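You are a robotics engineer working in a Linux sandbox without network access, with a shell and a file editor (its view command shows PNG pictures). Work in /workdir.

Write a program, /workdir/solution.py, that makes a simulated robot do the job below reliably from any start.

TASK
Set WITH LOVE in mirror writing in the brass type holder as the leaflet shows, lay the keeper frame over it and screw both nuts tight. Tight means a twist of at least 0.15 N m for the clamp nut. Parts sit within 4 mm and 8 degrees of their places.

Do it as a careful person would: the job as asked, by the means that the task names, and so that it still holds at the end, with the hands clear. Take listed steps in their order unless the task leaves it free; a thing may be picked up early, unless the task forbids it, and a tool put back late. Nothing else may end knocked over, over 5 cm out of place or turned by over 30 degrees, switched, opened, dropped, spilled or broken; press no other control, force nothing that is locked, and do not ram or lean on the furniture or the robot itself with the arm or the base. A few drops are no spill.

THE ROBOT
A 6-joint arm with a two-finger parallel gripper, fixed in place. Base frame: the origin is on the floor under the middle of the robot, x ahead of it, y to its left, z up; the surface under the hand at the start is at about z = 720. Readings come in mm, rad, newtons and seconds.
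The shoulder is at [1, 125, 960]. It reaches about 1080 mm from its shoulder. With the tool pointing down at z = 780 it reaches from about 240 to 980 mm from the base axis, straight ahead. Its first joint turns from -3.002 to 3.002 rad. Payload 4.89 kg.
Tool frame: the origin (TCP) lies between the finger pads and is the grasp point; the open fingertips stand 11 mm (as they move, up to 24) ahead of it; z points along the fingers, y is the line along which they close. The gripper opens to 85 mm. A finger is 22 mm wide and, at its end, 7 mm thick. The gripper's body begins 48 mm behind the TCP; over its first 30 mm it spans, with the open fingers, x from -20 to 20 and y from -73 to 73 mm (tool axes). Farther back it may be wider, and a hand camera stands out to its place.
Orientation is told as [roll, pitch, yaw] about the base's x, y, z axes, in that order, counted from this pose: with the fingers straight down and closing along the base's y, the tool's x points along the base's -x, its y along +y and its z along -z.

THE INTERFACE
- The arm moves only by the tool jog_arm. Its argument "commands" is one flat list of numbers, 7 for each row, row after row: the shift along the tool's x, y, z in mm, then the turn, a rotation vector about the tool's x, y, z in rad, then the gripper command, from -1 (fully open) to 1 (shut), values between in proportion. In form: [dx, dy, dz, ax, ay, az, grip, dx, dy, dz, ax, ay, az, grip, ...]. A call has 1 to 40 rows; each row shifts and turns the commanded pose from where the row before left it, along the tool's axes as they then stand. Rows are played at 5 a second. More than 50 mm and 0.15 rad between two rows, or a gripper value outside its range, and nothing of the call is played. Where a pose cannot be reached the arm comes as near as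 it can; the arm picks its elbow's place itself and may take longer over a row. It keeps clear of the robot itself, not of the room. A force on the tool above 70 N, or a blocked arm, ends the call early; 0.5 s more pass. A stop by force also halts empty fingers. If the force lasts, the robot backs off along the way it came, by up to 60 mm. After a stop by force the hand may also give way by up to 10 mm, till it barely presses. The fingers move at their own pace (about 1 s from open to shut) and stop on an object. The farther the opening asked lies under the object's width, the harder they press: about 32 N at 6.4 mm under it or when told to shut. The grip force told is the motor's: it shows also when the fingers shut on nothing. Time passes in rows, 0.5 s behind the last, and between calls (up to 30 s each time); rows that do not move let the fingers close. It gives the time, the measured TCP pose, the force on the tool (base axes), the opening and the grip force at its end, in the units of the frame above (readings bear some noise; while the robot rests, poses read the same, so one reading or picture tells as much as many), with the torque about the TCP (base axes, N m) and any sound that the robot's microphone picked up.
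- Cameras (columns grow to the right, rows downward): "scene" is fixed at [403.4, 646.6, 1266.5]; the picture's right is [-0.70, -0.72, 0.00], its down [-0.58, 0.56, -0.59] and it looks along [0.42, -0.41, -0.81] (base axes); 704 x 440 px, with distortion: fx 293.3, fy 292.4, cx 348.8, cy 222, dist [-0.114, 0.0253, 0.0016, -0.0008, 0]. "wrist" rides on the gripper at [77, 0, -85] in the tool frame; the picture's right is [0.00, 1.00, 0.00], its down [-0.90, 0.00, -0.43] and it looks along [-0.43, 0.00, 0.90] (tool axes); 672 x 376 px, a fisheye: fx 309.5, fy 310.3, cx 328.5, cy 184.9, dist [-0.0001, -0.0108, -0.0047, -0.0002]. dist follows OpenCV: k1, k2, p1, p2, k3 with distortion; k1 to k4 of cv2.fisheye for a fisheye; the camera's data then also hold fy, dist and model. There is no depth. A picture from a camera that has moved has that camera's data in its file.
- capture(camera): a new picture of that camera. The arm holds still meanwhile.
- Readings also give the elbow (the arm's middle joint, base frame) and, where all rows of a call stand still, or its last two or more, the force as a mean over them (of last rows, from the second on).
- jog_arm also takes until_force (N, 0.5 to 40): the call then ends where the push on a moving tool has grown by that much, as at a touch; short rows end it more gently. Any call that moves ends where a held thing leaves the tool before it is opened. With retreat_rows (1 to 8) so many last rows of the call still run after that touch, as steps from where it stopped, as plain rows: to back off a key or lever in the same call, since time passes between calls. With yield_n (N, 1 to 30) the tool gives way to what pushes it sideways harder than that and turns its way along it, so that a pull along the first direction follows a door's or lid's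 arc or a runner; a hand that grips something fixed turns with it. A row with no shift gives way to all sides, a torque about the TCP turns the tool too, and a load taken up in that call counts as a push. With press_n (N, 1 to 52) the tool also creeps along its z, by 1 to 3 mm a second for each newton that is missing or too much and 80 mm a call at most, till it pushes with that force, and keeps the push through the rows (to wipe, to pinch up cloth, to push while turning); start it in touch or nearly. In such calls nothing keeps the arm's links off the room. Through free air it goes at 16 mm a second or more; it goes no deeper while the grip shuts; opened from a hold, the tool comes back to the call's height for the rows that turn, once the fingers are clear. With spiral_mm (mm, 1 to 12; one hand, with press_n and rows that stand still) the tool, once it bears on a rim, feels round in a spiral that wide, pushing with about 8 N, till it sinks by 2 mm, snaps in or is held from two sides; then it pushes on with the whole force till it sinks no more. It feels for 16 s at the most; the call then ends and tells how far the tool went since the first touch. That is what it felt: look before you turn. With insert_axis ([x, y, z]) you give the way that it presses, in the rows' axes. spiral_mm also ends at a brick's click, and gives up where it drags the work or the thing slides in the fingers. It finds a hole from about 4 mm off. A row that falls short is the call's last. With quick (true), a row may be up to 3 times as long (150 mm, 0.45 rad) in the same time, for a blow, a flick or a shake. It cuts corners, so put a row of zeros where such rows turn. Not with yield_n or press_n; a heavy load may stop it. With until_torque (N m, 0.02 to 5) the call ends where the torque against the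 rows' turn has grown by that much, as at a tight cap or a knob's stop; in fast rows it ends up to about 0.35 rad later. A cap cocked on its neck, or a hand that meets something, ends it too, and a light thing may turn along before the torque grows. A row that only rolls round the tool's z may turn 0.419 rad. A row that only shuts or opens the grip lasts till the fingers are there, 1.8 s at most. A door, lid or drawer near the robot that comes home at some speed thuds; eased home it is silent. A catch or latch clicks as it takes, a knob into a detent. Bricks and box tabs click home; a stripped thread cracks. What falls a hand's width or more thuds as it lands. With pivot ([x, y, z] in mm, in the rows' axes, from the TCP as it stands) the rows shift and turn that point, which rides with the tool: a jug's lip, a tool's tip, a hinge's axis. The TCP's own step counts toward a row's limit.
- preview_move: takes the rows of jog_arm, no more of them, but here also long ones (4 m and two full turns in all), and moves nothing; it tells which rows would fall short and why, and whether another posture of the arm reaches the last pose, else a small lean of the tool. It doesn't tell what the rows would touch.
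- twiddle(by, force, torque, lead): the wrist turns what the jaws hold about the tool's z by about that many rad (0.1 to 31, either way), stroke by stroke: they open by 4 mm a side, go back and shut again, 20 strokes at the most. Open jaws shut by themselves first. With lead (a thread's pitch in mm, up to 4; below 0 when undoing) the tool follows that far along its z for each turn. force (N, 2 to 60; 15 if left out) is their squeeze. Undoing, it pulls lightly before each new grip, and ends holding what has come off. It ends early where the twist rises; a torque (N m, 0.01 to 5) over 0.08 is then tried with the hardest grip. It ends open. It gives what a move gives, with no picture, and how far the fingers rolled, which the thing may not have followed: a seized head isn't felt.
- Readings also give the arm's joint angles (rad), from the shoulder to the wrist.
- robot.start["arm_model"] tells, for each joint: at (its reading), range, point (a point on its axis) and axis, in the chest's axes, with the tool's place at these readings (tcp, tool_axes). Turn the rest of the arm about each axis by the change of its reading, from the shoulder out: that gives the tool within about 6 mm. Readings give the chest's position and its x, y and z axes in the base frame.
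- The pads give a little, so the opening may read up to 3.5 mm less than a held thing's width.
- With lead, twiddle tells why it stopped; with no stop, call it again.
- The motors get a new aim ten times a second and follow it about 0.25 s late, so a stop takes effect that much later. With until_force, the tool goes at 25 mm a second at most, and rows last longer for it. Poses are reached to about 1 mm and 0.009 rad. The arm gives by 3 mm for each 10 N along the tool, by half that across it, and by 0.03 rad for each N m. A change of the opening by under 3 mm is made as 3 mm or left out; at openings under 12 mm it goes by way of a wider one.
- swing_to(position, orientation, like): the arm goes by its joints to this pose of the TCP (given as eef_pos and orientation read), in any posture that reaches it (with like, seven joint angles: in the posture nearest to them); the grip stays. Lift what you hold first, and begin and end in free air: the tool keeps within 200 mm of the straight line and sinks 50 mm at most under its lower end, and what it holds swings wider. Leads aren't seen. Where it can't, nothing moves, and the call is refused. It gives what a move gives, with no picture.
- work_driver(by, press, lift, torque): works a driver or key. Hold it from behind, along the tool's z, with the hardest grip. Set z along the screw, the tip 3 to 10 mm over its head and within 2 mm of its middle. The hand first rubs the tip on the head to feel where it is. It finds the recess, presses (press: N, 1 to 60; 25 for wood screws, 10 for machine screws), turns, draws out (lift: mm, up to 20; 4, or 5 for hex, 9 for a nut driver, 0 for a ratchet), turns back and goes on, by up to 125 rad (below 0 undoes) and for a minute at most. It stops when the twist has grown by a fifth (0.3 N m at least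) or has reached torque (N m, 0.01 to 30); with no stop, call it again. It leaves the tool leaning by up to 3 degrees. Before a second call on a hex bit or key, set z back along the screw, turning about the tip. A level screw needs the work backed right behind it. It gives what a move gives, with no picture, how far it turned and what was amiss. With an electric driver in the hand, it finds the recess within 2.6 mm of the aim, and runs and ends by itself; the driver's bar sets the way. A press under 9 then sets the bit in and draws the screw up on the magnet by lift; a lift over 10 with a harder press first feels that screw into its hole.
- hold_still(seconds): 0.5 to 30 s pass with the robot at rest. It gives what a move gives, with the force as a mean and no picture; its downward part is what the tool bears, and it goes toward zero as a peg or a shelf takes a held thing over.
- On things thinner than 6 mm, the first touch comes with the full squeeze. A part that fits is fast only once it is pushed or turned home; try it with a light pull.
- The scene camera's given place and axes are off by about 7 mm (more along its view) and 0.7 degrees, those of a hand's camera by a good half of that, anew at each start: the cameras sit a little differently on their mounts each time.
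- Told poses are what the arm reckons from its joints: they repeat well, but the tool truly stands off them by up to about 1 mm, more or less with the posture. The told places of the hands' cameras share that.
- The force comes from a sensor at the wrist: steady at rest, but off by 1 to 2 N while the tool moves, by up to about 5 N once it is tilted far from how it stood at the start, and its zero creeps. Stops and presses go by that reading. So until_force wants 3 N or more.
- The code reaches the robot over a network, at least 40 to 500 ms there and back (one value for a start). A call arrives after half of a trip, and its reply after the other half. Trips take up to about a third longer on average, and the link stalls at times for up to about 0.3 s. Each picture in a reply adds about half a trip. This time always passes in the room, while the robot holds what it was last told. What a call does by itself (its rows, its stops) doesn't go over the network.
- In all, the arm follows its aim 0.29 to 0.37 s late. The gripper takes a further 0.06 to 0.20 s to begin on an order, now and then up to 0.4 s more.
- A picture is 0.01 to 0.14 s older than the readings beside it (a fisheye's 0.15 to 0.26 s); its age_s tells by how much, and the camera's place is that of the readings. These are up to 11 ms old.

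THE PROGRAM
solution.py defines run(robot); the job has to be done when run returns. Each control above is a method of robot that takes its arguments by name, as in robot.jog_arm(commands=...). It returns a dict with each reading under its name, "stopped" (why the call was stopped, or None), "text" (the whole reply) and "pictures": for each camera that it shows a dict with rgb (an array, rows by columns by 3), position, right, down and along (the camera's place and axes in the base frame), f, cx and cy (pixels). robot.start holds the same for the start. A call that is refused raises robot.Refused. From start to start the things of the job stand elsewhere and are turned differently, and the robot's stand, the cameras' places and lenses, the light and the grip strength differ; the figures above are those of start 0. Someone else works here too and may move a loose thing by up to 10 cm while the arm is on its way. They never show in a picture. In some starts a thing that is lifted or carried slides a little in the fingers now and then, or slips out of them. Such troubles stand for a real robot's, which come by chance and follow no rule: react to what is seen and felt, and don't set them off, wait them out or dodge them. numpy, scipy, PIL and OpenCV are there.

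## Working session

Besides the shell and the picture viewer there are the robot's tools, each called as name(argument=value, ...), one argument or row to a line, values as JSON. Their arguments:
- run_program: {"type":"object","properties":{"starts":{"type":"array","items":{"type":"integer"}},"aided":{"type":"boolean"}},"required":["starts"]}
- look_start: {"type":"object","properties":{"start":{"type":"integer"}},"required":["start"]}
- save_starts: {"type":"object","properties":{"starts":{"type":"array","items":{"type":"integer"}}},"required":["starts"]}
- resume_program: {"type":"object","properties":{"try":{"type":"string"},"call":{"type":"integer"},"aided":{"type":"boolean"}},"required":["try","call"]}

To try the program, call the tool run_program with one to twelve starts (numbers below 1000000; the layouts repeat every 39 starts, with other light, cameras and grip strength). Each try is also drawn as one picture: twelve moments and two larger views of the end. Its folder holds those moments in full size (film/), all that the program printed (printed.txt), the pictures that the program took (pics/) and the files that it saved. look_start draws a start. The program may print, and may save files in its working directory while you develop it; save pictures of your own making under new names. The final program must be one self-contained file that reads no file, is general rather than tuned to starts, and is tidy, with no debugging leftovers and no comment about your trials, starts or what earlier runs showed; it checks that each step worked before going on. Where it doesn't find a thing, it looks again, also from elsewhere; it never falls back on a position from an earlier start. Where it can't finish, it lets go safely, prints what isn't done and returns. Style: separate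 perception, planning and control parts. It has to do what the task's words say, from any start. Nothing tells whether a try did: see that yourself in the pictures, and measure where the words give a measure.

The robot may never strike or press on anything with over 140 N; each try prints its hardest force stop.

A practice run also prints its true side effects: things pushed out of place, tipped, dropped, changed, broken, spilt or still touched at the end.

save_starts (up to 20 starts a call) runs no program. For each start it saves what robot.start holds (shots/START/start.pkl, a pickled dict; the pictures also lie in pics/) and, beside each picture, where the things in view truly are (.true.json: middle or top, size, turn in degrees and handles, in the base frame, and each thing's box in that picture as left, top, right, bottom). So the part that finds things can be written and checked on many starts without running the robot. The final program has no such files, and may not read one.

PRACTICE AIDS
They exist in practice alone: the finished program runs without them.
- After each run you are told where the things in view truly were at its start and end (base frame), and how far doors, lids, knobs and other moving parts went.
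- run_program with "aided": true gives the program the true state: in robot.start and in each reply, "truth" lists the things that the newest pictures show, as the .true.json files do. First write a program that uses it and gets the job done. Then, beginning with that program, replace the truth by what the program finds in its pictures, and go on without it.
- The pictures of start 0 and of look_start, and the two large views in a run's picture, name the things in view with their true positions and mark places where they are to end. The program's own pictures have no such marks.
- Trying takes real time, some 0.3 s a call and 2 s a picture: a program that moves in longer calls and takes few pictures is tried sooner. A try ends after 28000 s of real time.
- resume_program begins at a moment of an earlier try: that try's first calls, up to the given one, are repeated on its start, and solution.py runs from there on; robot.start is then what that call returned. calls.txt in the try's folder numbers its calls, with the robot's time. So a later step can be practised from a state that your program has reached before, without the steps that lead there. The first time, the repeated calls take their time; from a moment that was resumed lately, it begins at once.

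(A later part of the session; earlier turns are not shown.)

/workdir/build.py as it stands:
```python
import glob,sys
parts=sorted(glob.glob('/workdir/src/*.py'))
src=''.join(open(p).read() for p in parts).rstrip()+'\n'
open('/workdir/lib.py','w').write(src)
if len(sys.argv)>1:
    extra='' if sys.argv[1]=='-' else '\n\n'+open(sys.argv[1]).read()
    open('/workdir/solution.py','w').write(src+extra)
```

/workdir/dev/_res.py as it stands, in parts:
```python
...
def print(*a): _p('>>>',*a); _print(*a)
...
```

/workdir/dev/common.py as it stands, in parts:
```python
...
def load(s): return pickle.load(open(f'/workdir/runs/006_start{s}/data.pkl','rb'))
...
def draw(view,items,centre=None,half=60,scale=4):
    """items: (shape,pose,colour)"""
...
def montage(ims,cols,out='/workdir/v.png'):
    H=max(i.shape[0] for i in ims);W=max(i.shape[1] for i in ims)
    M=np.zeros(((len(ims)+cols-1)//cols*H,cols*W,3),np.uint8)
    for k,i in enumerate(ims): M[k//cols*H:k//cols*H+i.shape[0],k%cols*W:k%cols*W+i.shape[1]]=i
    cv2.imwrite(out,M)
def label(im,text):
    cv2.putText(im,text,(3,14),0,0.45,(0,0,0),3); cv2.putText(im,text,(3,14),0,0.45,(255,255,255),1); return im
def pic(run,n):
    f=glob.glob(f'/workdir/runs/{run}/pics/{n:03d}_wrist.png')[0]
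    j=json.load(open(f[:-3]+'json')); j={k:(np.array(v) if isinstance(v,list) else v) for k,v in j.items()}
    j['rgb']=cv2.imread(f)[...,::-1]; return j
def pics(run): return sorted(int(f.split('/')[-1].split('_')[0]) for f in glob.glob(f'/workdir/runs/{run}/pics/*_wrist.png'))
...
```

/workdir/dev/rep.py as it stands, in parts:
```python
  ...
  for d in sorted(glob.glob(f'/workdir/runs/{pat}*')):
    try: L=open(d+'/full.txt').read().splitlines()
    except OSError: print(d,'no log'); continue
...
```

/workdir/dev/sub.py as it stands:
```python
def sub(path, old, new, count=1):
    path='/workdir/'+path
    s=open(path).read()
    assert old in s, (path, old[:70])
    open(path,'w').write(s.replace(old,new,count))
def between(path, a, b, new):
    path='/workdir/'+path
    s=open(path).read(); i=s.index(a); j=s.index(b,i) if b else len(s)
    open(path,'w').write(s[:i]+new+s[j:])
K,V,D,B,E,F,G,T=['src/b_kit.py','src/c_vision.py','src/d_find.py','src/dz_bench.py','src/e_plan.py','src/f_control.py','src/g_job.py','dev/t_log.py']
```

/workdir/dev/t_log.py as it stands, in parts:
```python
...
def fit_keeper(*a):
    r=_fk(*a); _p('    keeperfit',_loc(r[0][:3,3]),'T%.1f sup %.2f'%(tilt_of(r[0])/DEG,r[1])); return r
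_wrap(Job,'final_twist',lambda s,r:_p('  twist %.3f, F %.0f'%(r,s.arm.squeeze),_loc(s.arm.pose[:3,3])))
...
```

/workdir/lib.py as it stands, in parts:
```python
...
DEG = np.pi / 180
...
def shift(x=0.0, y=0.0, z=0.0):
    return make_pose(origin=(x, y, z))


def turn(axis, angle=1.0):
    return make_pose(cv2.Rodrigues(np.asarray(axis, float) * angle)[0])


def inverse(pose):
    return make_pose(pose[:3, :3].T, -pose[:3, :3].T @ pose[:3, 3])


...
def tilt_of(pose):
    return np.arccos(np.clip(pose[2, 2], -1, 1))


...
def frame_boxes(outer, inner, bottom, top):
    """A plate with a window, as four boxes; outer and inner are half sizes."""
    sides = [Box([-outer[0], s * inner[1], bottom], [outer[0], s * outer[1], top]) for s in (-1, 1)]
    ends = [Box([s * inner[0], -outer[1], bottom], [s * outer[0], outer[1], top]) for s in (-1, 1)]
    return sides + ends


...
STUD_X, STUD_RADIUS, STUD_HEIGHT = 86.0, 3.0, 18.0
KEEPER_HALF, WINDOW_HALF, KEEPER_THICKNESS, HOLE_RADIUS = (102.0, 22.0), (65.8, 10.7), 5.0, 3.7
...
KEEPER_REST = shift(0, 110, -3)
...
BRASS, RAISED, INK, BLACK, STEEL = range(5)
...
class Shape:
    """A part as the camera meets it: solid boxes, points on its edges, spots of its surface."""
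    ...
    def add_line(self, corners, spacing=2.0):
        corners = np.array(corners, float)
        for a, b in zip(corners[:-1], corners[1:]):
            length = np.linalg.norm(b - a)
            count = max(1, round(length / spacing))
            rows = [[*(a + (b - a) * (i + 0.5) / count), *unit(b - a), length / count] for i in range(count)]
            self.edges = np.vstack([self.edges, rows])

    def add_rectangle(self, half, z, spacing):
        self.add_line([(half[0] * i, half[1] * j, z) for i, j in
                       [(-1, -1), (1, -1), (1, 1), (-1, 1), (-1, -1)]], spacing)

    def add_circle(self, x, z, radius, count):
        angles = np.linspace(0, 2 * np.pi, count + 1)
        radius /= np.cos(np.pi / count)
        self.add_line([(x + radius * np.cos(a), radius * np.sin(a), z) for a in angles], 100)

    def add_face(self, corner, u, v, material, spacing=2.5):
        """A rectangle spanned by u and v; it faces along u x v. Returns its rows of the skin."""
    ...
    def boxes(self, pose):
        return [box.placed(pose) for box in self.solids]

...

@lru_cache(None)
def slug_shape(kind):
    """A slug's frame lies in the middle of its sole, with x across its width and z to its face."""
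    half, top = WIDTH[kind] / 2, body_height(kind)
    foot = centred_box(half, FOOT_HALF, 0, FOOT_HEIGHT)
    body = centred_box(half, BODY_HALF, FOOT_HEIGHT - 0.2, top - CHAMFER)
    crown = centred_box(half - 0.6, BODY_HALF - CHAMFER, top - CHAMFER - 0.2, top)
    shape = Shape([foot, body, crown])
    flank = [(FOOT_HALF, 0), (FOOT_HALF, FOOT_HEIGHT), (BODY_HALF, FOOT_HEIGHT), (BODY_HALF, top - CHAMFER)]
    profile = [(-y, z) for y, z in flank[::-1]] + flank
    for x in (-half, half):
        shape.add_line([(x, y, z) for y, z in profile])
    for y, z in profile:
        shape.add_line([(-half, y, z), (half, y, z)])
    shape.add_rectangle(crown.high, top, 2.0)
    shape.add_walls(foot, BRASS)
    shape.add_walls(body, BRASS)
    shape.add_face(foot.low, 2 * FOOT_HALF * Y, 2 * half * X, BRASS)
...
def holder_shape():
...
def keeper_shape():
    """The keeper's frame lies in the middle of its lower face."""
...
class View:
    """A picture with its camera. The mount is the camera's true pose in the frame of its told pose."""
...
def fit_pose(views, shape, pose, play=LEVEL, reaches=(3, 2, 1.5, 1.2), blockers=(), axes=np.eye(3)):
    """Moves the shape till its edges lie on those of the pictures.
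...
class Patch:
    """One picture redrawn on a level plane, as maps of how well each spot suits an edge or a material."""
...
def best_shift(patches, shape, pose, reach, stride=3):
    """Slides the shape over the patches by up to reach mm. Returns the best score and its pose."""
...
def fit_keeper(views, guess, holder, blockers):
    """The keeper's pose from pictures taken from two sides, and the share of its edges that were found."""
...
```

```bash
cd /workdir/dev; cat > c_tmp.py <<'EOF'
from common import *
r='025_start5'
ims=[label(np.ascontiguousarray(pic(r,n)['rgb'][...,::-1]),str(n)) for n in (337,340,360,363,365,373,384,387)]
montage(ims,2)
EOF
python3 c_tmp.py; sed -n 355,372p ../runs/025_start5/calls.txt | cut -c1-150
```

```text
355 739.3 s jog_arm
356 740.9 s jog_arm
357 743.9 s jog_arm
358 746.9 s jog_arm
359 748.1 s jog_arm
360 749.7 s jog_arm
361 751.5 s jog_arm
362 756.3 s jog_arm
363 756.4 s capture
364 759.3 s jog_arm
365 759.5 s capture
366 762.4 s jog_arm
367 762.5 s capture
368 765.1 s jog_arm
369 765.2 s capture
370 768.1 s jog_arm
371 768.2 s capture
372 771.2 s jog_arm
```

View /workdir/v.png

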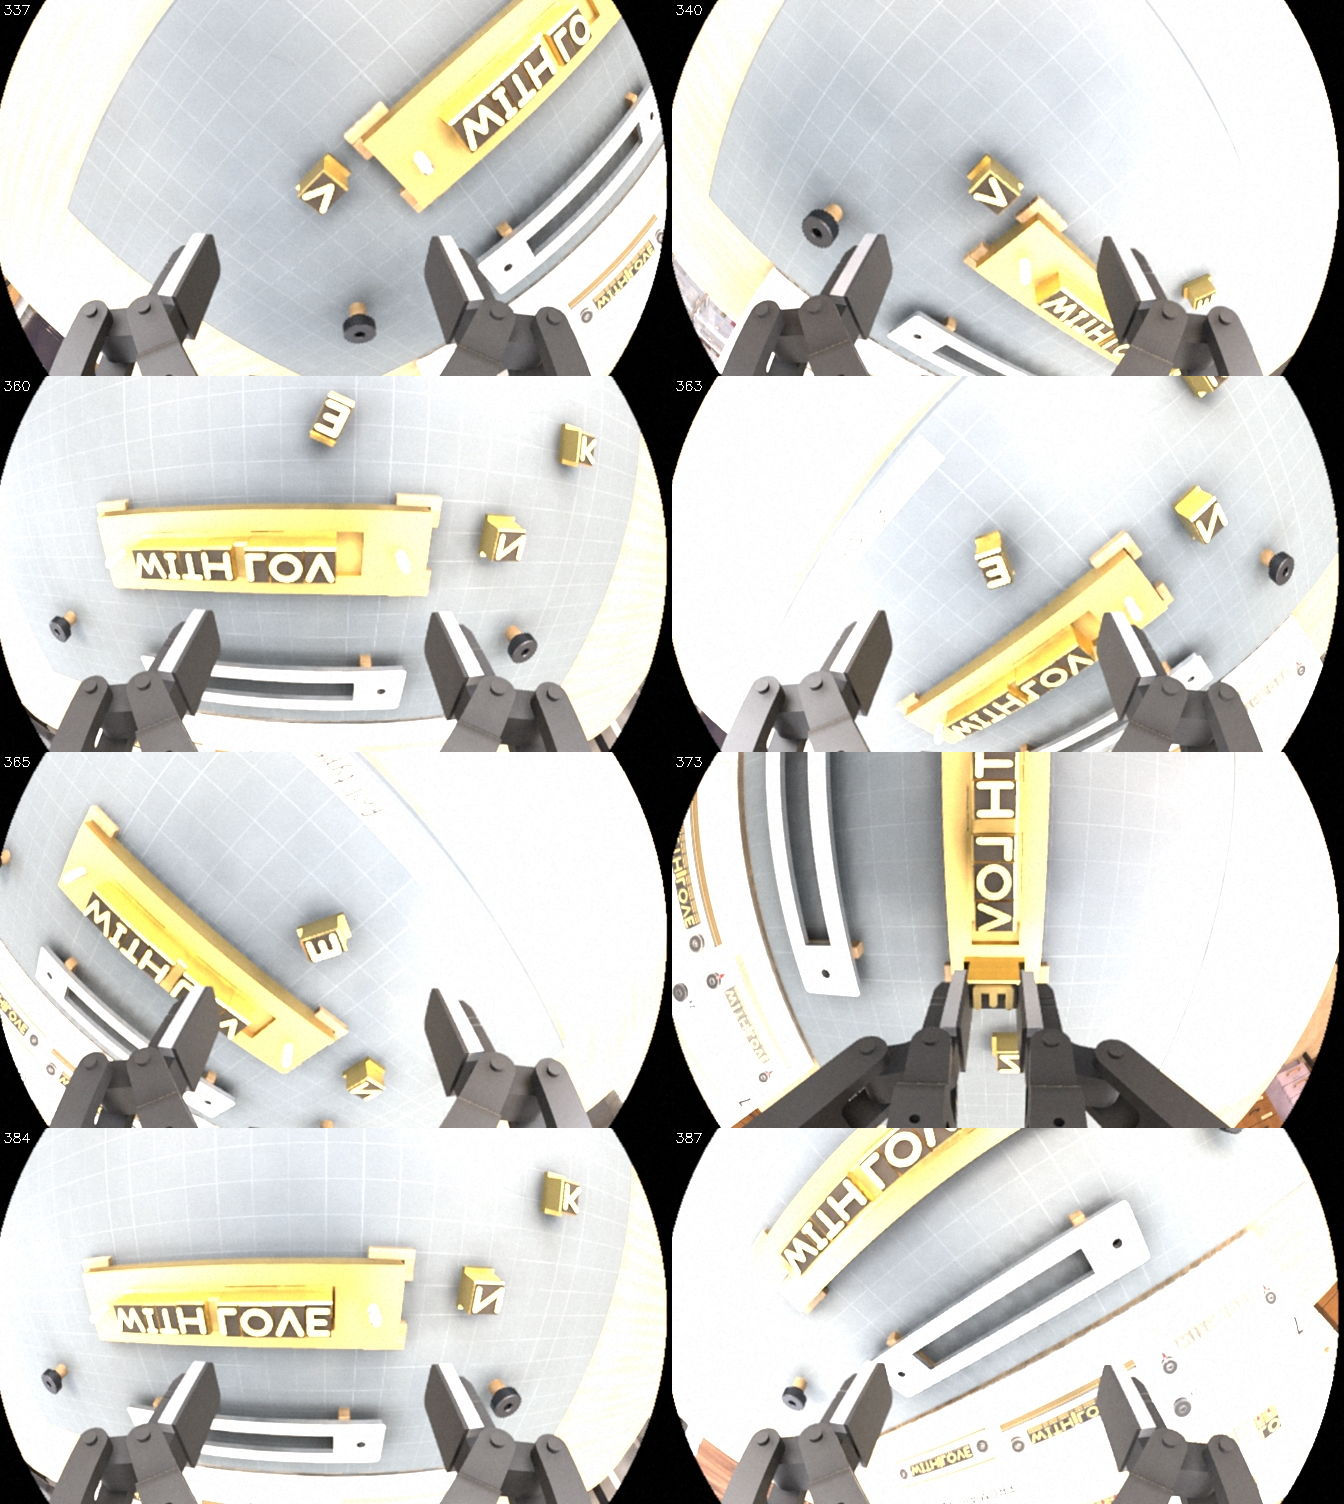

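```bash
cd /workdir/dev; cat > c_tmp.py <<'EOF'
from common import *
r='025_start5'
L=pickle.load(open(f'/workdir/runs/{r}/log.pkl','rb')); M=L[-1]['mount']; H=L[-1]['holder']
print(M,H)
ims=[]
for ns,g in (((410,412),shift(-3,-100,-13)),((387,389),KEEPER_REST)):
    V=[View(pic(r,n),M,85) for n in ns]
    p,s=fit_keeper(V,H@g,H,holder_shape().boxes(H))
    print((inverse(H)@p)[:3,3],s)
    ims+=[draw(v,[(keeper_shape(),p,(0,0,255)),(holder_shape(),H,(255,0,0))],scale=1.5) for v in V]
montage(ims,2)
EOF
python3 c_tmp.py
```

```text
[[ 1.    0.01  0.    2.08]
 [-0.01  1.   -0.    1.35]
 [-0.    0.    1.    3.21]
 [ 0.    0.    0.    1.  ]] [[  0.71   0.71   0.   738.67]
 [ -0.71   0.71   0.   527.62]
 [  0.     0.     1.   744.15]
 [  0.     0.     0.     1.  ]]
[  -3.26 -101.    -10.87] 0.4871577024459839
[ -0.29 107.55  -1.12] 0.4719065725803375
```

View /workdir/v.png

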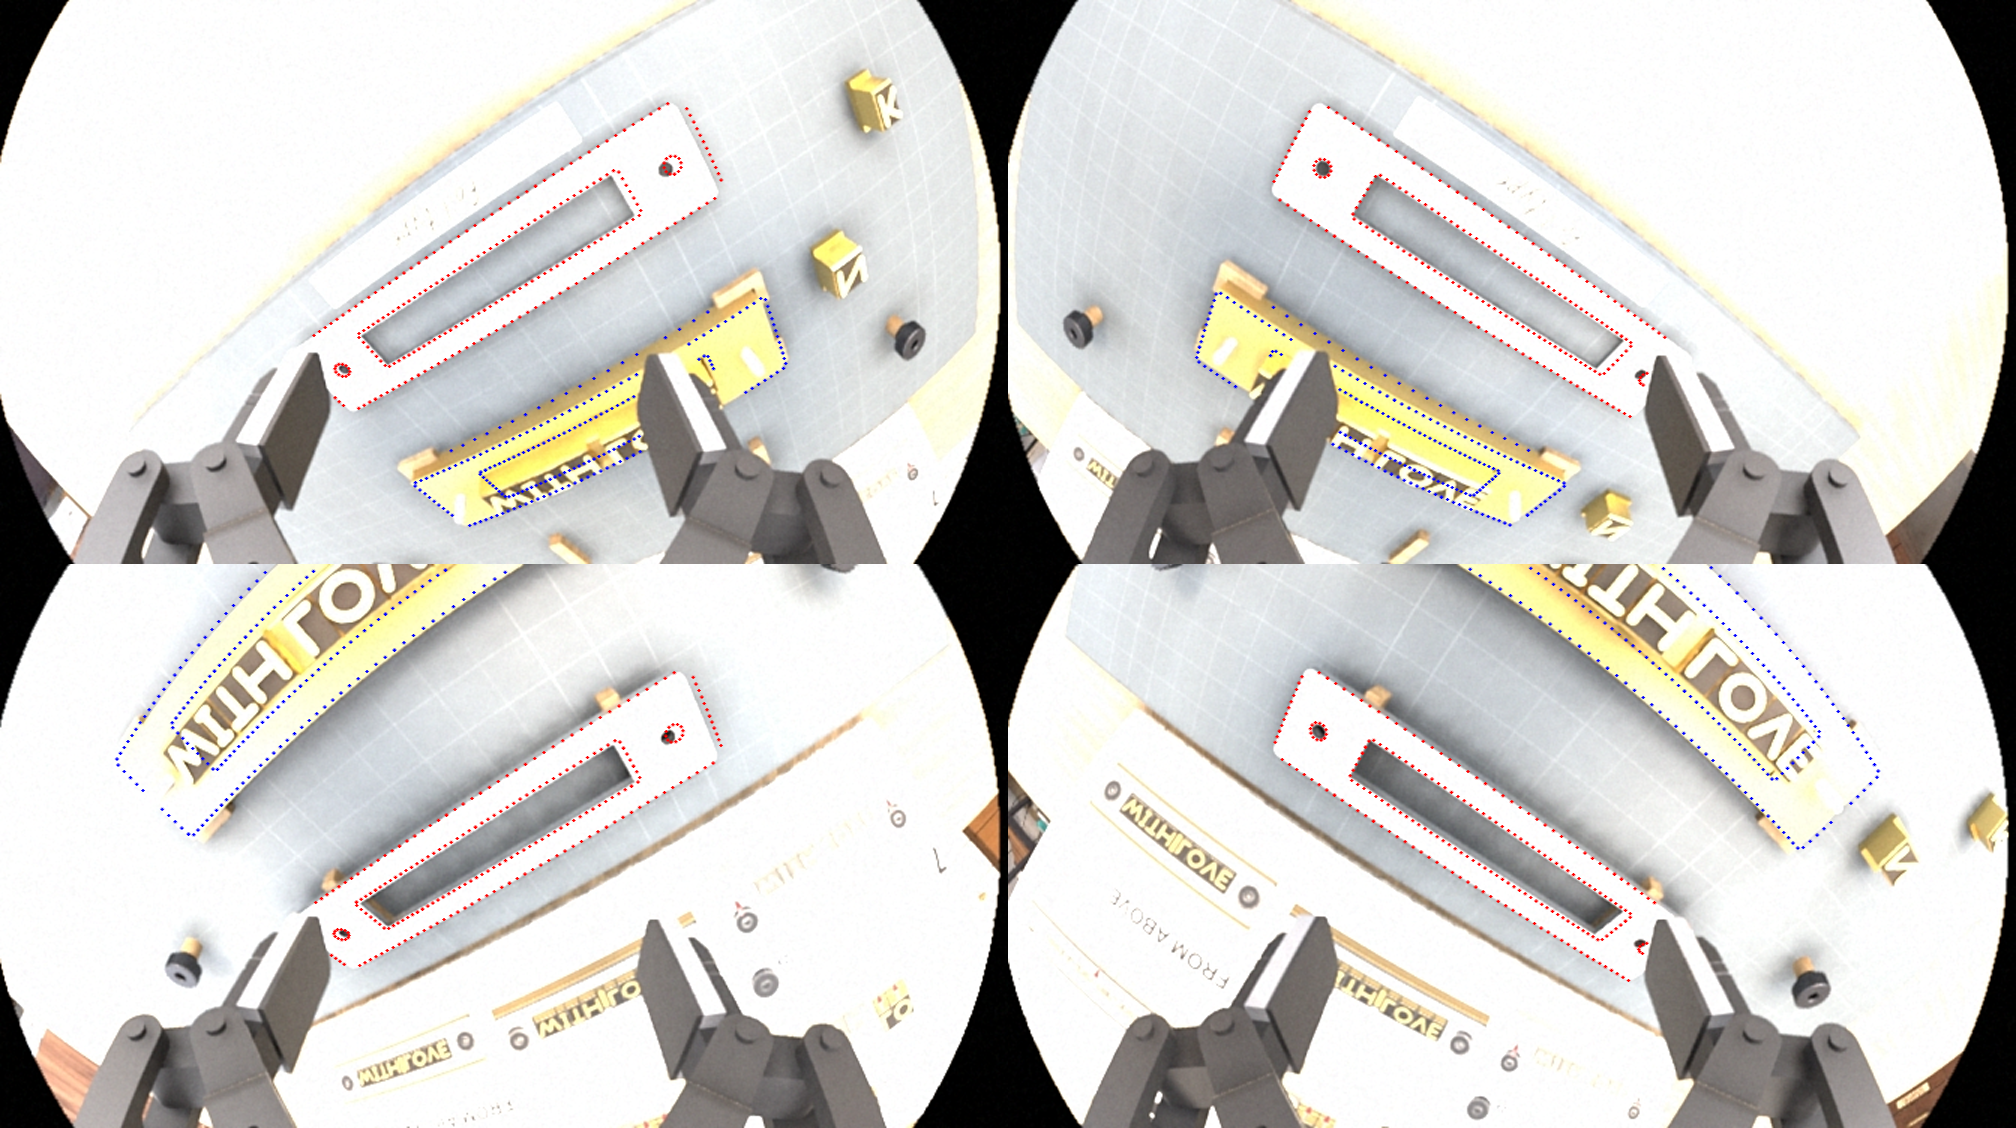

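```bash
cd /workdir/dev; cat >> common.py <<'EOF'
def captures(run):
    calls=[int(l.split()[0]) for l in open(f'/workdir/runs/{run}/calls.txt') if 'capture' in l and l.split()[0].isdigit()]
    return dict(zip(calls,[n for n in pics(run) if n>0]))
EOF
python3 - <<'EOF'
from sub import *
between(K,"@lru_cache(None)\ndef keeper_shape","@lru_cache(None)\ndef nut_shape",'''@lru_cache(None)
def keeper_shape(glare=0.0):
    """The keeper's frame lies in the middle of its lower face. Glare makes its bright top look wider."""
    top, (length, width) = KEEPER_THICKNESS, np.add(KEEPER_HALF, glare)
    shape = Shape(frame_boxes(KEEPER_HALF, WINDOW_HALF, 0, top))
    for s in (-1, 1):
        shape.add_line([(x * (length - 4), s * width, top) for x in (-1, 1)], 4.0)
        shape.add_line([(s * length, y * (width - 4), top) for y in (-1, 1)], 3.0)
        shape.add_circle(s * STUD_X, top, HOLE_RADIUS - glare, 12)
    shape.add_rectangle(np.subtract(WINDOW_HALF, glare), top, 3.0)
    for box in shape.solids:
        dx, dy, dz = np.diag(box.high - box.low)
        shape.add_face(box.low + dz, dx, dy, STEEL, 6.0)
    return shape


''')
EOF
cd ..; python3 build.py dev/t_log.py; cd dev
cat > c_keep.py <<'EOF'
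from common import *
import re
def fk(views, guess, holder, blockers, glare):
    patches = [Patch(view, guess[:3, 3], 130, holder, blockers, step=0.75) for view in views]
    tries = [best_shift(patches, keeper_shape(), shift(z=z) @ guess @ turn(Z, yaw * DEG), 12, 2)
             for z in (-20, -15, -10, -5, 0, 5) for yaw in (-3, -1.5, 0, 1.5, 3)]
    out=[]
    for g in glare:
        fits = [fit_pose(views, keeper_shape(g), start, (5, 5, 5, 0.01, 0.01, 0.1), (4, 3, 2, 1.5, 1.2), blockers)
            for _, start in sorted(tries, key=lambda found: -found[0])[:4]]
        out.append(max(fits, key=lambda fit: fit[1]))
    return out
for d in sorted(glob.glob('/workdir/runs/025*')+glob.glob('/workdir/runs/023*')):
    r=d.split('/')[-1]
    try: L=pickle.load(open(d+'/log.pkl','rb')); M=L[-1]['mount']; H=L[-1]['holder']
    except Exception: continue
    C=captures(r); cs=sorted(C)
    for l in [l for l in open(d+'/full.txt') if 'keeperfit' in l][:9]:
        n=int(l[1:].split()[0]); p=np.array(re.search(r'keeperfit \[(.*?)\]',l).group(1).split(),float)
        i=cs.index(n); V=[View(pic(r,C[c]),M,85) for c in cs[i-1:i+1]]
        on=np.abs(p[:2]).max()<5
        line=[x for x in L if x['n']<n][-1]['line'] if [x for x in L if x['n']<n] else []
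        bl=holder_shape().boxes(H)+[b for k,q in line for b in slug_shape(k).boxes(H@q)]
        print(r,n,' | '.join('%s T%.1f %.2f'%(np.round((inverse(H)@q)[:3,3],1),tilt_of(q)/DEG,s) for q,s in fk(V,H@shift(*p),H,bl,(-0.3,0,0.4,0.8))))
EOF
python3 c_keep.py
```

```text
023_start13 25 [ -0.2 109.7  -3.6] T1.1 0.62 | [ -0.1 110.   -4.1] T0.2 0.94 | [ -0.1 110.1  -4.2] T0.7 0.97 | [  0.5 110.6  -5.2] T1.4 0.58
023_start13 299 [ -0.5 109.6  -3.4] T1.1 0.60 | [ -0.2 110.   -4. ] T0.1 0.96 | [ -0.3 110.   -4.1] T0.5 0.99 | [  0.2 110.5  -5. ] T1.4 0.57
023_start13 306 [ -0.5 109.5  -3.5] T1.1 0.66 | [ -0.3 109.9  -4. ] T0.2 0.96 | [ -0.3 110.   -4.1] T0.6 0.99 | [ -0.8 110.7  -5.5] T1.4 0.56
023_start13 313 [ -0.6 109.7  -3.4] T1.2 0.67 | [ -0.4 110.   -4. ] T0.3 0.96 | [ -0.3 110.   -3.8] T0.8 0.97 | [  0.2 110.6  -4.9] T1.5 0.61
023_start13 320 [ -0.6 109.5  -3.1] T0.9 0.59 | [ -0.4 110.   -4. ] T0.1 0.95 | [ -0.5 110.1  -4.2] T0.6 0.99 | [  0.2 110.4  -4.6] T1.5 0.59
023_start13 327 [ -0.5 109.6  -3.5] T1.2 0.70 | [ -0.2 109.9  -3.9] T0.3 0.97 | [ -0.1 109.9  -4. ] T0.7 0.98 | [  0.5 110.4  -4.8] T1.8 0.66
023_start13 334 [ -0.2 109.7  -3.2] T1.2 0.68 | [ -0.2 110.1  -3.8] T0.3 0.98 | [ -0.1 110.1  -3.9] T0.8 0.98 | [  0.5 110.7  -4.9] T1.7 0.64
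023_start13 341 [ -0.4 109.6  -3.5] T1.2 0.72 | [ -0.2 109.9  -3.9] T0.3 0.97 | [ -0.1 109.9  -3.9] T0.8 0.97 | [  0.5 110.5  -5. ] T1.7 0.64
023_start13 348 [ -0.7 109.6  -3.4] T1.2 0.64 | [ -0.4 110.   -4. ] T0.2 0.95 | [ -0.4 110.1  -4.2] T0.6 0.99 | [  0.3 110.4  -4.7] T1.7 0.61
023_start18 25 [  0.2 110.4  -4.4] T0.5 0.46 | [ -0.4 110.4  -4.2] T0.2 0.59 | [ -0.2 110.5  -4.5] T0.1 0.89 | [  0.9 112.5  -9.9] T0.8 0.61
023_start18 326 [  0.1 109.2  -2.4] T1.1 0.51 | [ -0.  109.8  -3.9] T0.3 0.79 | [ -0.  109.9  -4.4] T0.4 1.00 | [ -0.1 110.2  -5.1] T1.1 0.70
023_start18 349 [-0.2  0.2  1. ] T0.5 0.74 | [-0.2  0.2  0.2] T0.5 0.98 | [-0.5  0.7 -1.2] T0.2 0.97 | [-0.4  1.5 -3.1] T0.9 0.90
023_start21 25 [ -0.7 109.6  -3.3] T0.9 0.64 | [ -0.6 109.9  -4. ] T0.1 0.98 | [ -0.6 110.   -4.3] T0.5 0.99 | [ -0.6 111.2  -7.1] T0.9 0.57
023_start21 315 [ -0.5 109.5  -3.3] T1.2 0.73 | [ -0.4 109.9  -3.9] T0.2 1.00 | [ -0.4 109.9  -4. ] T0.7 0.98 | [ -0.5 111.3  -7.3] T0.8 0.54
023_start21 334 [ 0.  -0.4  1.9] T0.5 0.89 | [-0.2 -0.1  0.7] T0.3 0.99 | [-0.3  0.5 -0.8] T0.4 0.98 | [-0.   1.3 -3. ] T1.0 0.97
023_start6 25 [ -0.5 111.4  -5. ] T0.1 0.48 | [ -0.7 110.3  -3.8] T0.4 0.85 | [ -0.7 110.4  -4.3] T0.6 1.00 | [ -0.9 110.9  -5.3] T1.5 0.66
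023_start6 280 [ -0.3 109.9  -3.2] T1.2 0.56 | [ -0.7 110.3  -3.8] T0.4 0.85 | [ -0.7 110.4  -4.1] T0.5 1.00 | [ -1.2 110.7  -4.8] T1.4 0.65
023_start6 299 [0.6 0.2 1.2] T0.9 0.78 | [0.6 0.5 0.3] T0.4 0.96 | [ 0.5  1.  -1.2] T0.3 0.97 | [ 0.5  1.8 -3.2] T0.9 0.93
025_start13 25 [ -1.  109.9  -3.1] T1.0 0.67 | [ -0.8 110.4  -3.9] T0.3 0.98 | [ -0.8 110.4  -4. ] T0.7 0.98 | [ -0.2 110.9  -4.9] T1.6 0.63
025_start13 332 [ -0.6 110.   -3.6] T1.1 0.61 | [ -0.9 110.3  -3.9] T0.3 0.96 | [ -1.  110.5  -4.2] T0.6 0.99 | [ -1.3 111.2  -5.5] T1.3 0.59
025_start13 353 [ 0.3 -0.5  1.1] T0.9 0.86 | [ 0.2 -0.3  0.4] T0.5 0.99 | [ 0.   0.1 -1. ] T0.1 0.93 | [ 0.2  1.1 -3.1] T0.7 0.95
025_start23 25 [ -0.3 109.7  -3.1] T1.0 0.60 | [ -0.3 110.3  -4.3] T0.2 0.94 | [ -0.3 110.3  -4.3] T0.7 0.99 | [  0.3 110.7  -5.3] T1.5 0.61
025_start23 405 [ -0.4 109.8  -3.3] T1.2 0.63 | [ -0.4 110.2  -4.1] T0.3 0.97 | [ -0.3 110.2  -4.3] T0.8 0.97 | [  0.2 110.9  -6. ] T1.5 0.59
025_start23 423 [0.5 0.1 1.4] T0.6 0.88 | [0.4 0.4 0.3] T0.2 0.99 | [ 0.3  1.  -1.2] T0.6 0.96 | [ 0.5  1.8 -3.4] T1.1 0.93
025_start32 25 [ -0.7 109.2  -3.4] T1.2 0.72 | [ -0.7 109.6  -3.8] T0.4 0.95 | [ -0.6 110.7  -6.6] T0.8 0.94 | [ -0.2 110.3  -5.5] T1.3 0.61
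025_start32 435 [ -0.9 108.9  -2.5] T1.1 0.62 | [ -0.8 109.5  -3.8] T0.3 0.98 | [ -0.8 109.6  -4.1] T0.6 1.00 | [ -0.8 110.9  -7.1] T0.7 0.56
025_start32 453 [0.4 0.4 1.4] T0.7 0.90 | [0.4 0.8 0.1] T0.6 0.99 | [ 0.3  1.6 -2. ] T0.1 0.97 | [ 0.4  2.5 -3.9] T0.6 0.93
025_start33 25 [ -0.4 109.6  -2.9] T0.4 0.61 | [ -0.4 110.1  -4. ] T0.1 0.93 | [ -0.5 110.2  -4.2] T0.5 0.99 | [ -0.5 111.3  -7. ] T0.6 0.62
025_start33 437 [ -0.4 109.7  -2.6] T1.0 0.67 | [ -0.4 110.2  -3.6] T0.1 1.00 | [ -0.4 110.3  -4. ] T0.7 0.98 | [ -0.4 111.6  -7.2] T0.9 0.54
025_start33 457 [ 0.6 -0.4  1.5] T0.5 0.90 | [ 0.6 -0.1  0.5] T0.5 0.99 | [ 0.6  0.4 -1.1] T0.2 0.99 | [ 0.6  1.3 -3.3] T0.8 0.97
025_start5 25 [ -1.  106.8   0.1] T0.5 0.47 | [  1.1 110.6  -5.6] T1.7 0.49 | [  1.3 111.2  -6.4] T0.9 0.80 | [  1.2 112.5  -8.4] T0.9 0.93
025_start5 31 [ -1.1 106.7   0.7] T0.1 0.44 | [  1.  110.7  -5.6] T1.1 0.54 | [  1.4 111.2  -6. ] T0.6 0.75 | [  1.  110.4  -4.8] T0.6 0.93
025_start5 37 [ -1.1 106.4   1.2] T0.4 0.47 | [ -0.6 107.5  -0.3] T0.7 0.47 | [  2.  110.9  -5.3] T0.8 0.75 | [  1.3 110.1  -4.3] T0.6 0.93
025_start5 43 [ -1.3 107.    0.5] T0.2 0.46 | [  1.  110.9  -5.3] T1.7 0.56 | [  1.5 110.7  -5. ] T0.2 0.83 | [  0.9 110.2  -4.4] T0.7 0.94
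025_start5 343 [  0.7 109.   -5. ] T0.8 0.48 | [  1.1 110.   -4.9] T1.8 0.47 | [  1.2 110.8  -5.9] T0.9 0.80 | [  1.3 110.5  -5.5] T0.4 0.93
025_start5 349 [ -0.7 107.1   0.3] T0.7 0.44 | [  1.3 110.9  -5.3] T1.0 0.60 | [  1.5 111.1  -5.7] T0.8 0.79 | [  1.3 110.3  -4.7] T0.5 0.84
025_start5 365 [  -3.6 -101.6   -9.3] T0.6 0.48 | [  -3.2 -101.   -11. ] T0.4 0.49 | [ -1.  -99.3 -15.4] T0.7 0.81 | [ -1.1 -99.  -16. ] T0.2 0.93
025_start5 371 [ -2.9 -35.3  -1.6] T0.4 0.38 | [ -2.6 -36.   -0.8] T0.2 0.34 | [ -2.3 -36.1  -1.8] T0.4 0.33 | [ -2.3 -35.6  -2.8] T1.0 0.36
025_start5 377 [ 71.3 -73.9   8.5] T0.2 0.40 | [ 71.6 -73.1   5.7] T0.4 0.40 | [ 72.4 -72.9   6.2] T0.2 0.35 | [ 70.1 -72.8   2.1] T0.2 0.30
025_start8 25 [ -0.3 109.2  -2.1] T0.4 0.69 | [ -0.3 110.   -3.5] T0.1 0.98 | [ -0.3 110.1  -3.9] T0.5 0.97 | [ -0.3 111.3  -5.9] T0.9 0.61
025_start8 271 [ -0.2 109.7  -3.7] T1.1 0.72 | [ -0.5 109.8  -3.7] T0.1 0.99 | [ -0.5 110.   -4.1] T0.6 0.99 | [ -0.4 111.4  -6.6] T1.0 0.57
025_start8 286 [  -0.1 -100.   -12.8] T1.0 0.66 | [  0.  -99.6 -13.7] T0.1 1.00 | [  0.  -99.5 -14. ] T0.7 0.98 | [ -0.2 -98.3 -16.8] T1.0 0.63
025_start8 305 [0.7 0.1 1.7] T0.5 0.83 | [0.7 0.5 0.6] T0.2 0.98 | [ 0.6  1.2 -1.3] T0.3 0.97 | [ 0.7  2.  -3.4] T0.8 0.96
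```

```bash
cd /workdir; for f in runs/*/full.txt; do n=$(grep -c "took w" $f); m=$(grep -c -E ">>>.*(left the tool|left the fingers)" $f); echo "$f lifts $n slips $m"; done; for f in runs/02*/full.txt; do grep -B4 -A3 -E ">>>.*(left the tool|left the fingers)" $f | cut -c1-170 | grep -v STOP; done | head -120
```

```text
runs/019_start0/full.txt lifts 17 slips 3
runs/019_start1/full.txt lifts 22 slips 3
runs/021_start0/full.txt lifts 0 slips 0
runs/022_start0/full.txt lifts 2 slips 0
runs/023_start13/full.txt lifts 9 slips 0
runs/023_start18/full.txt lifts 14 slips 0
runs/023_start21/full.txt lifts 13 slips 0
runs/023_start23/full.txt lifts 0 slips 0
runs/023_start5/full.txt lifts 0 slips 0
runs/023_start6/full.txt lifts 12 slips 0
runs/024_start18/full.txt lifts 0 slips 0
runs/025_start13/full.txt lifts 12 slips 0
runs/025_start23/full.txt lifts 16 slips 1
runs/025_start32/full.txt lifts 16 slips 2
runs/025_start33/full.txt lifts 17 slips 3
runs/025_start5/full.txt lifts 11 slips 0
runs/025_start8/full.txt lifts 13 slips 0
[328 794s]   take 'E' lean 0 open 32 span 20.0
[332 806s]     feel False [ 83.  -82.4  17.7] left 0.7 w 32.4
[334 809s]   took w 20.1 F 37
[335 811s] >>> Could not yet set the letter E: a move was cut short (stopped in row 10: the held thing left the tool; the commanded pose is now the measured one).
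[343 824s]   survey K(-200,-74)0.65 | N(-150,-10)0.66 | nut(189,70)0.70 | nut(-190,71)0.71 | ?(12,-101)
[351 845s]   examine [  10.2 -104. ] 'E' at [  10.2 -104.    -6.9] yaw -144 T90 q0.61 s0.60 l0.04
[359 871s]   examine [  10.1 -104.1] 'E' at [  10.1 -104.1   -7.1] yaw -170 T90 q0.60 s0.60 l0.04
[301 736s]   examine [-141.9 -178.6] 'O' at [-141.9 -178.6  -14.3] yaw -136 T90 q0.54 s0.65 l0.03
[301 736s]   take 'O' lean 54 open 32.0 span 20.0
[306 759s]     feel False [-153.6 -194.4    2.3] left 0.7 w 32.0
[308 762s] >>> Could not yet set the letter O: a move was cut short (stopped in row 4: the held thing left the tool; the commanded pose is now the measured one).
[320 796s]   examine [-146.1 -182.6] 'O' at [-146.1 -182.6  -14.6] yaw 3 T90 q0.58 s0.63 l0.10
[320 796s]   take 'O' lean 54 open 32.0 span 20.0
[325 819s]     feel False [-158.8 -197.2    3. ] left 0.7 w 32.5
--
[713 1654s]   examine [-190.7   69. ] 'nut' at [-190.7   69.     5.3] yaw 45 T0 q0.56 s0.70 l0.83
[713 1654s]   take 'nut' lean 0 open 34 span 21.6
[718 1666s]     feel False [-190.6   68.4   28.8] left 0.7 w 34.0
[720 1669s] >>> Could not yet screw the second nut tight: a move was cut short (stopped in row 4: the held thing left the tool; the commanded pose is now the measured one
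[728 1688s]   stud -1 None 'nut' at [-85.4  -0.1  11. ] yaw 0 T0 q-0.62 s0.18 l1.00
[733 1699s]   examine [-191.    69.7] 'nut' at [-191.    69.7    5.5] yaw 45 T0 q0.58 s0.78 l0.88
[733 1699s]   take 'nut' lean 0 open 34 span 21.6
[60 150s]   examine [ 331.2 -105.9] 'E' at [ 331.2 -105.9  -11.7] yaw 71 T102 q0.53 s0.64 l0.00
[64 162s]   examine [-108.1  -58. ] 'W' at [-108.1  -58.    -1.7] yaw -141 T0 q0.76 s0.84 l0.43
[64 162s]   take 'W' lean 0 open 32 span 20.0
[70 176s]     feel False [-108.4  -57.3   18.9] left 0.8 w 32.4
[72 180s] >>> Could not yet set the letter W: the letter W left the fingers.
[80 192s]   examine [-108.3  -52.1] 'W' at [-108.3  -52.1   -1.9] yaw -141 T0 q0.71 s0.88 l0.44
[80 192s]   take 'W' lean 0 open 32 span 20.0
[85 204s]     feel False [-108.2  -52.1   18.7] left 0.2 w 31.5
[87 208s]   took w 20.0 F 44
[88 209s] >>> Could not yet set the letter W: a move was cut short (stopped in row 4: the held thing left the tool; the commanded pose is now the measured one).
[96 220s]   survey K(-200,-75)0.66 | H(-154,-51)0.65 | I(119,-163)0.51 | N(-150,-10)0.66 |  (80,-166)0.56 | T(-230,-130)0.63 | O(-283,-61)0.64 | E(331,-106)0.53 | L(-48,-
[100 228s]   examine [-90.4 -52.1] 'W' at [-90.4 -52.1  -1.7] yaw -68 T0 q0.73 s0.85 l0.44
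[100 228s]   take 'W' lean 0 open 32 span 20.0
--
[173 397s]   take 'T' lean 0 open 32 span 20.0
[177 406s]     feel False [-232.9 -126.4   18.5] left 0.3 w 32.4
[179 409s]   took w 20.0 F 44
[180 412s] >>> Could not yet set the letter T: a move was cut short (stopped in row 9: the held thing left the tool; the commanded pose is now the measured one).
[192 441s]   examine [ 330.6 -106. ] 'E' at [ 330.6 -106.   -12. ] yaw -109 T102 q0.53 s0.63 l0.01
[192 441s]   take 'E' lean 54 open 25.0 span 13.0
[196 454s]     feel False [ 347.5 -111.2    2.5] left 0.8 w 24.8
```

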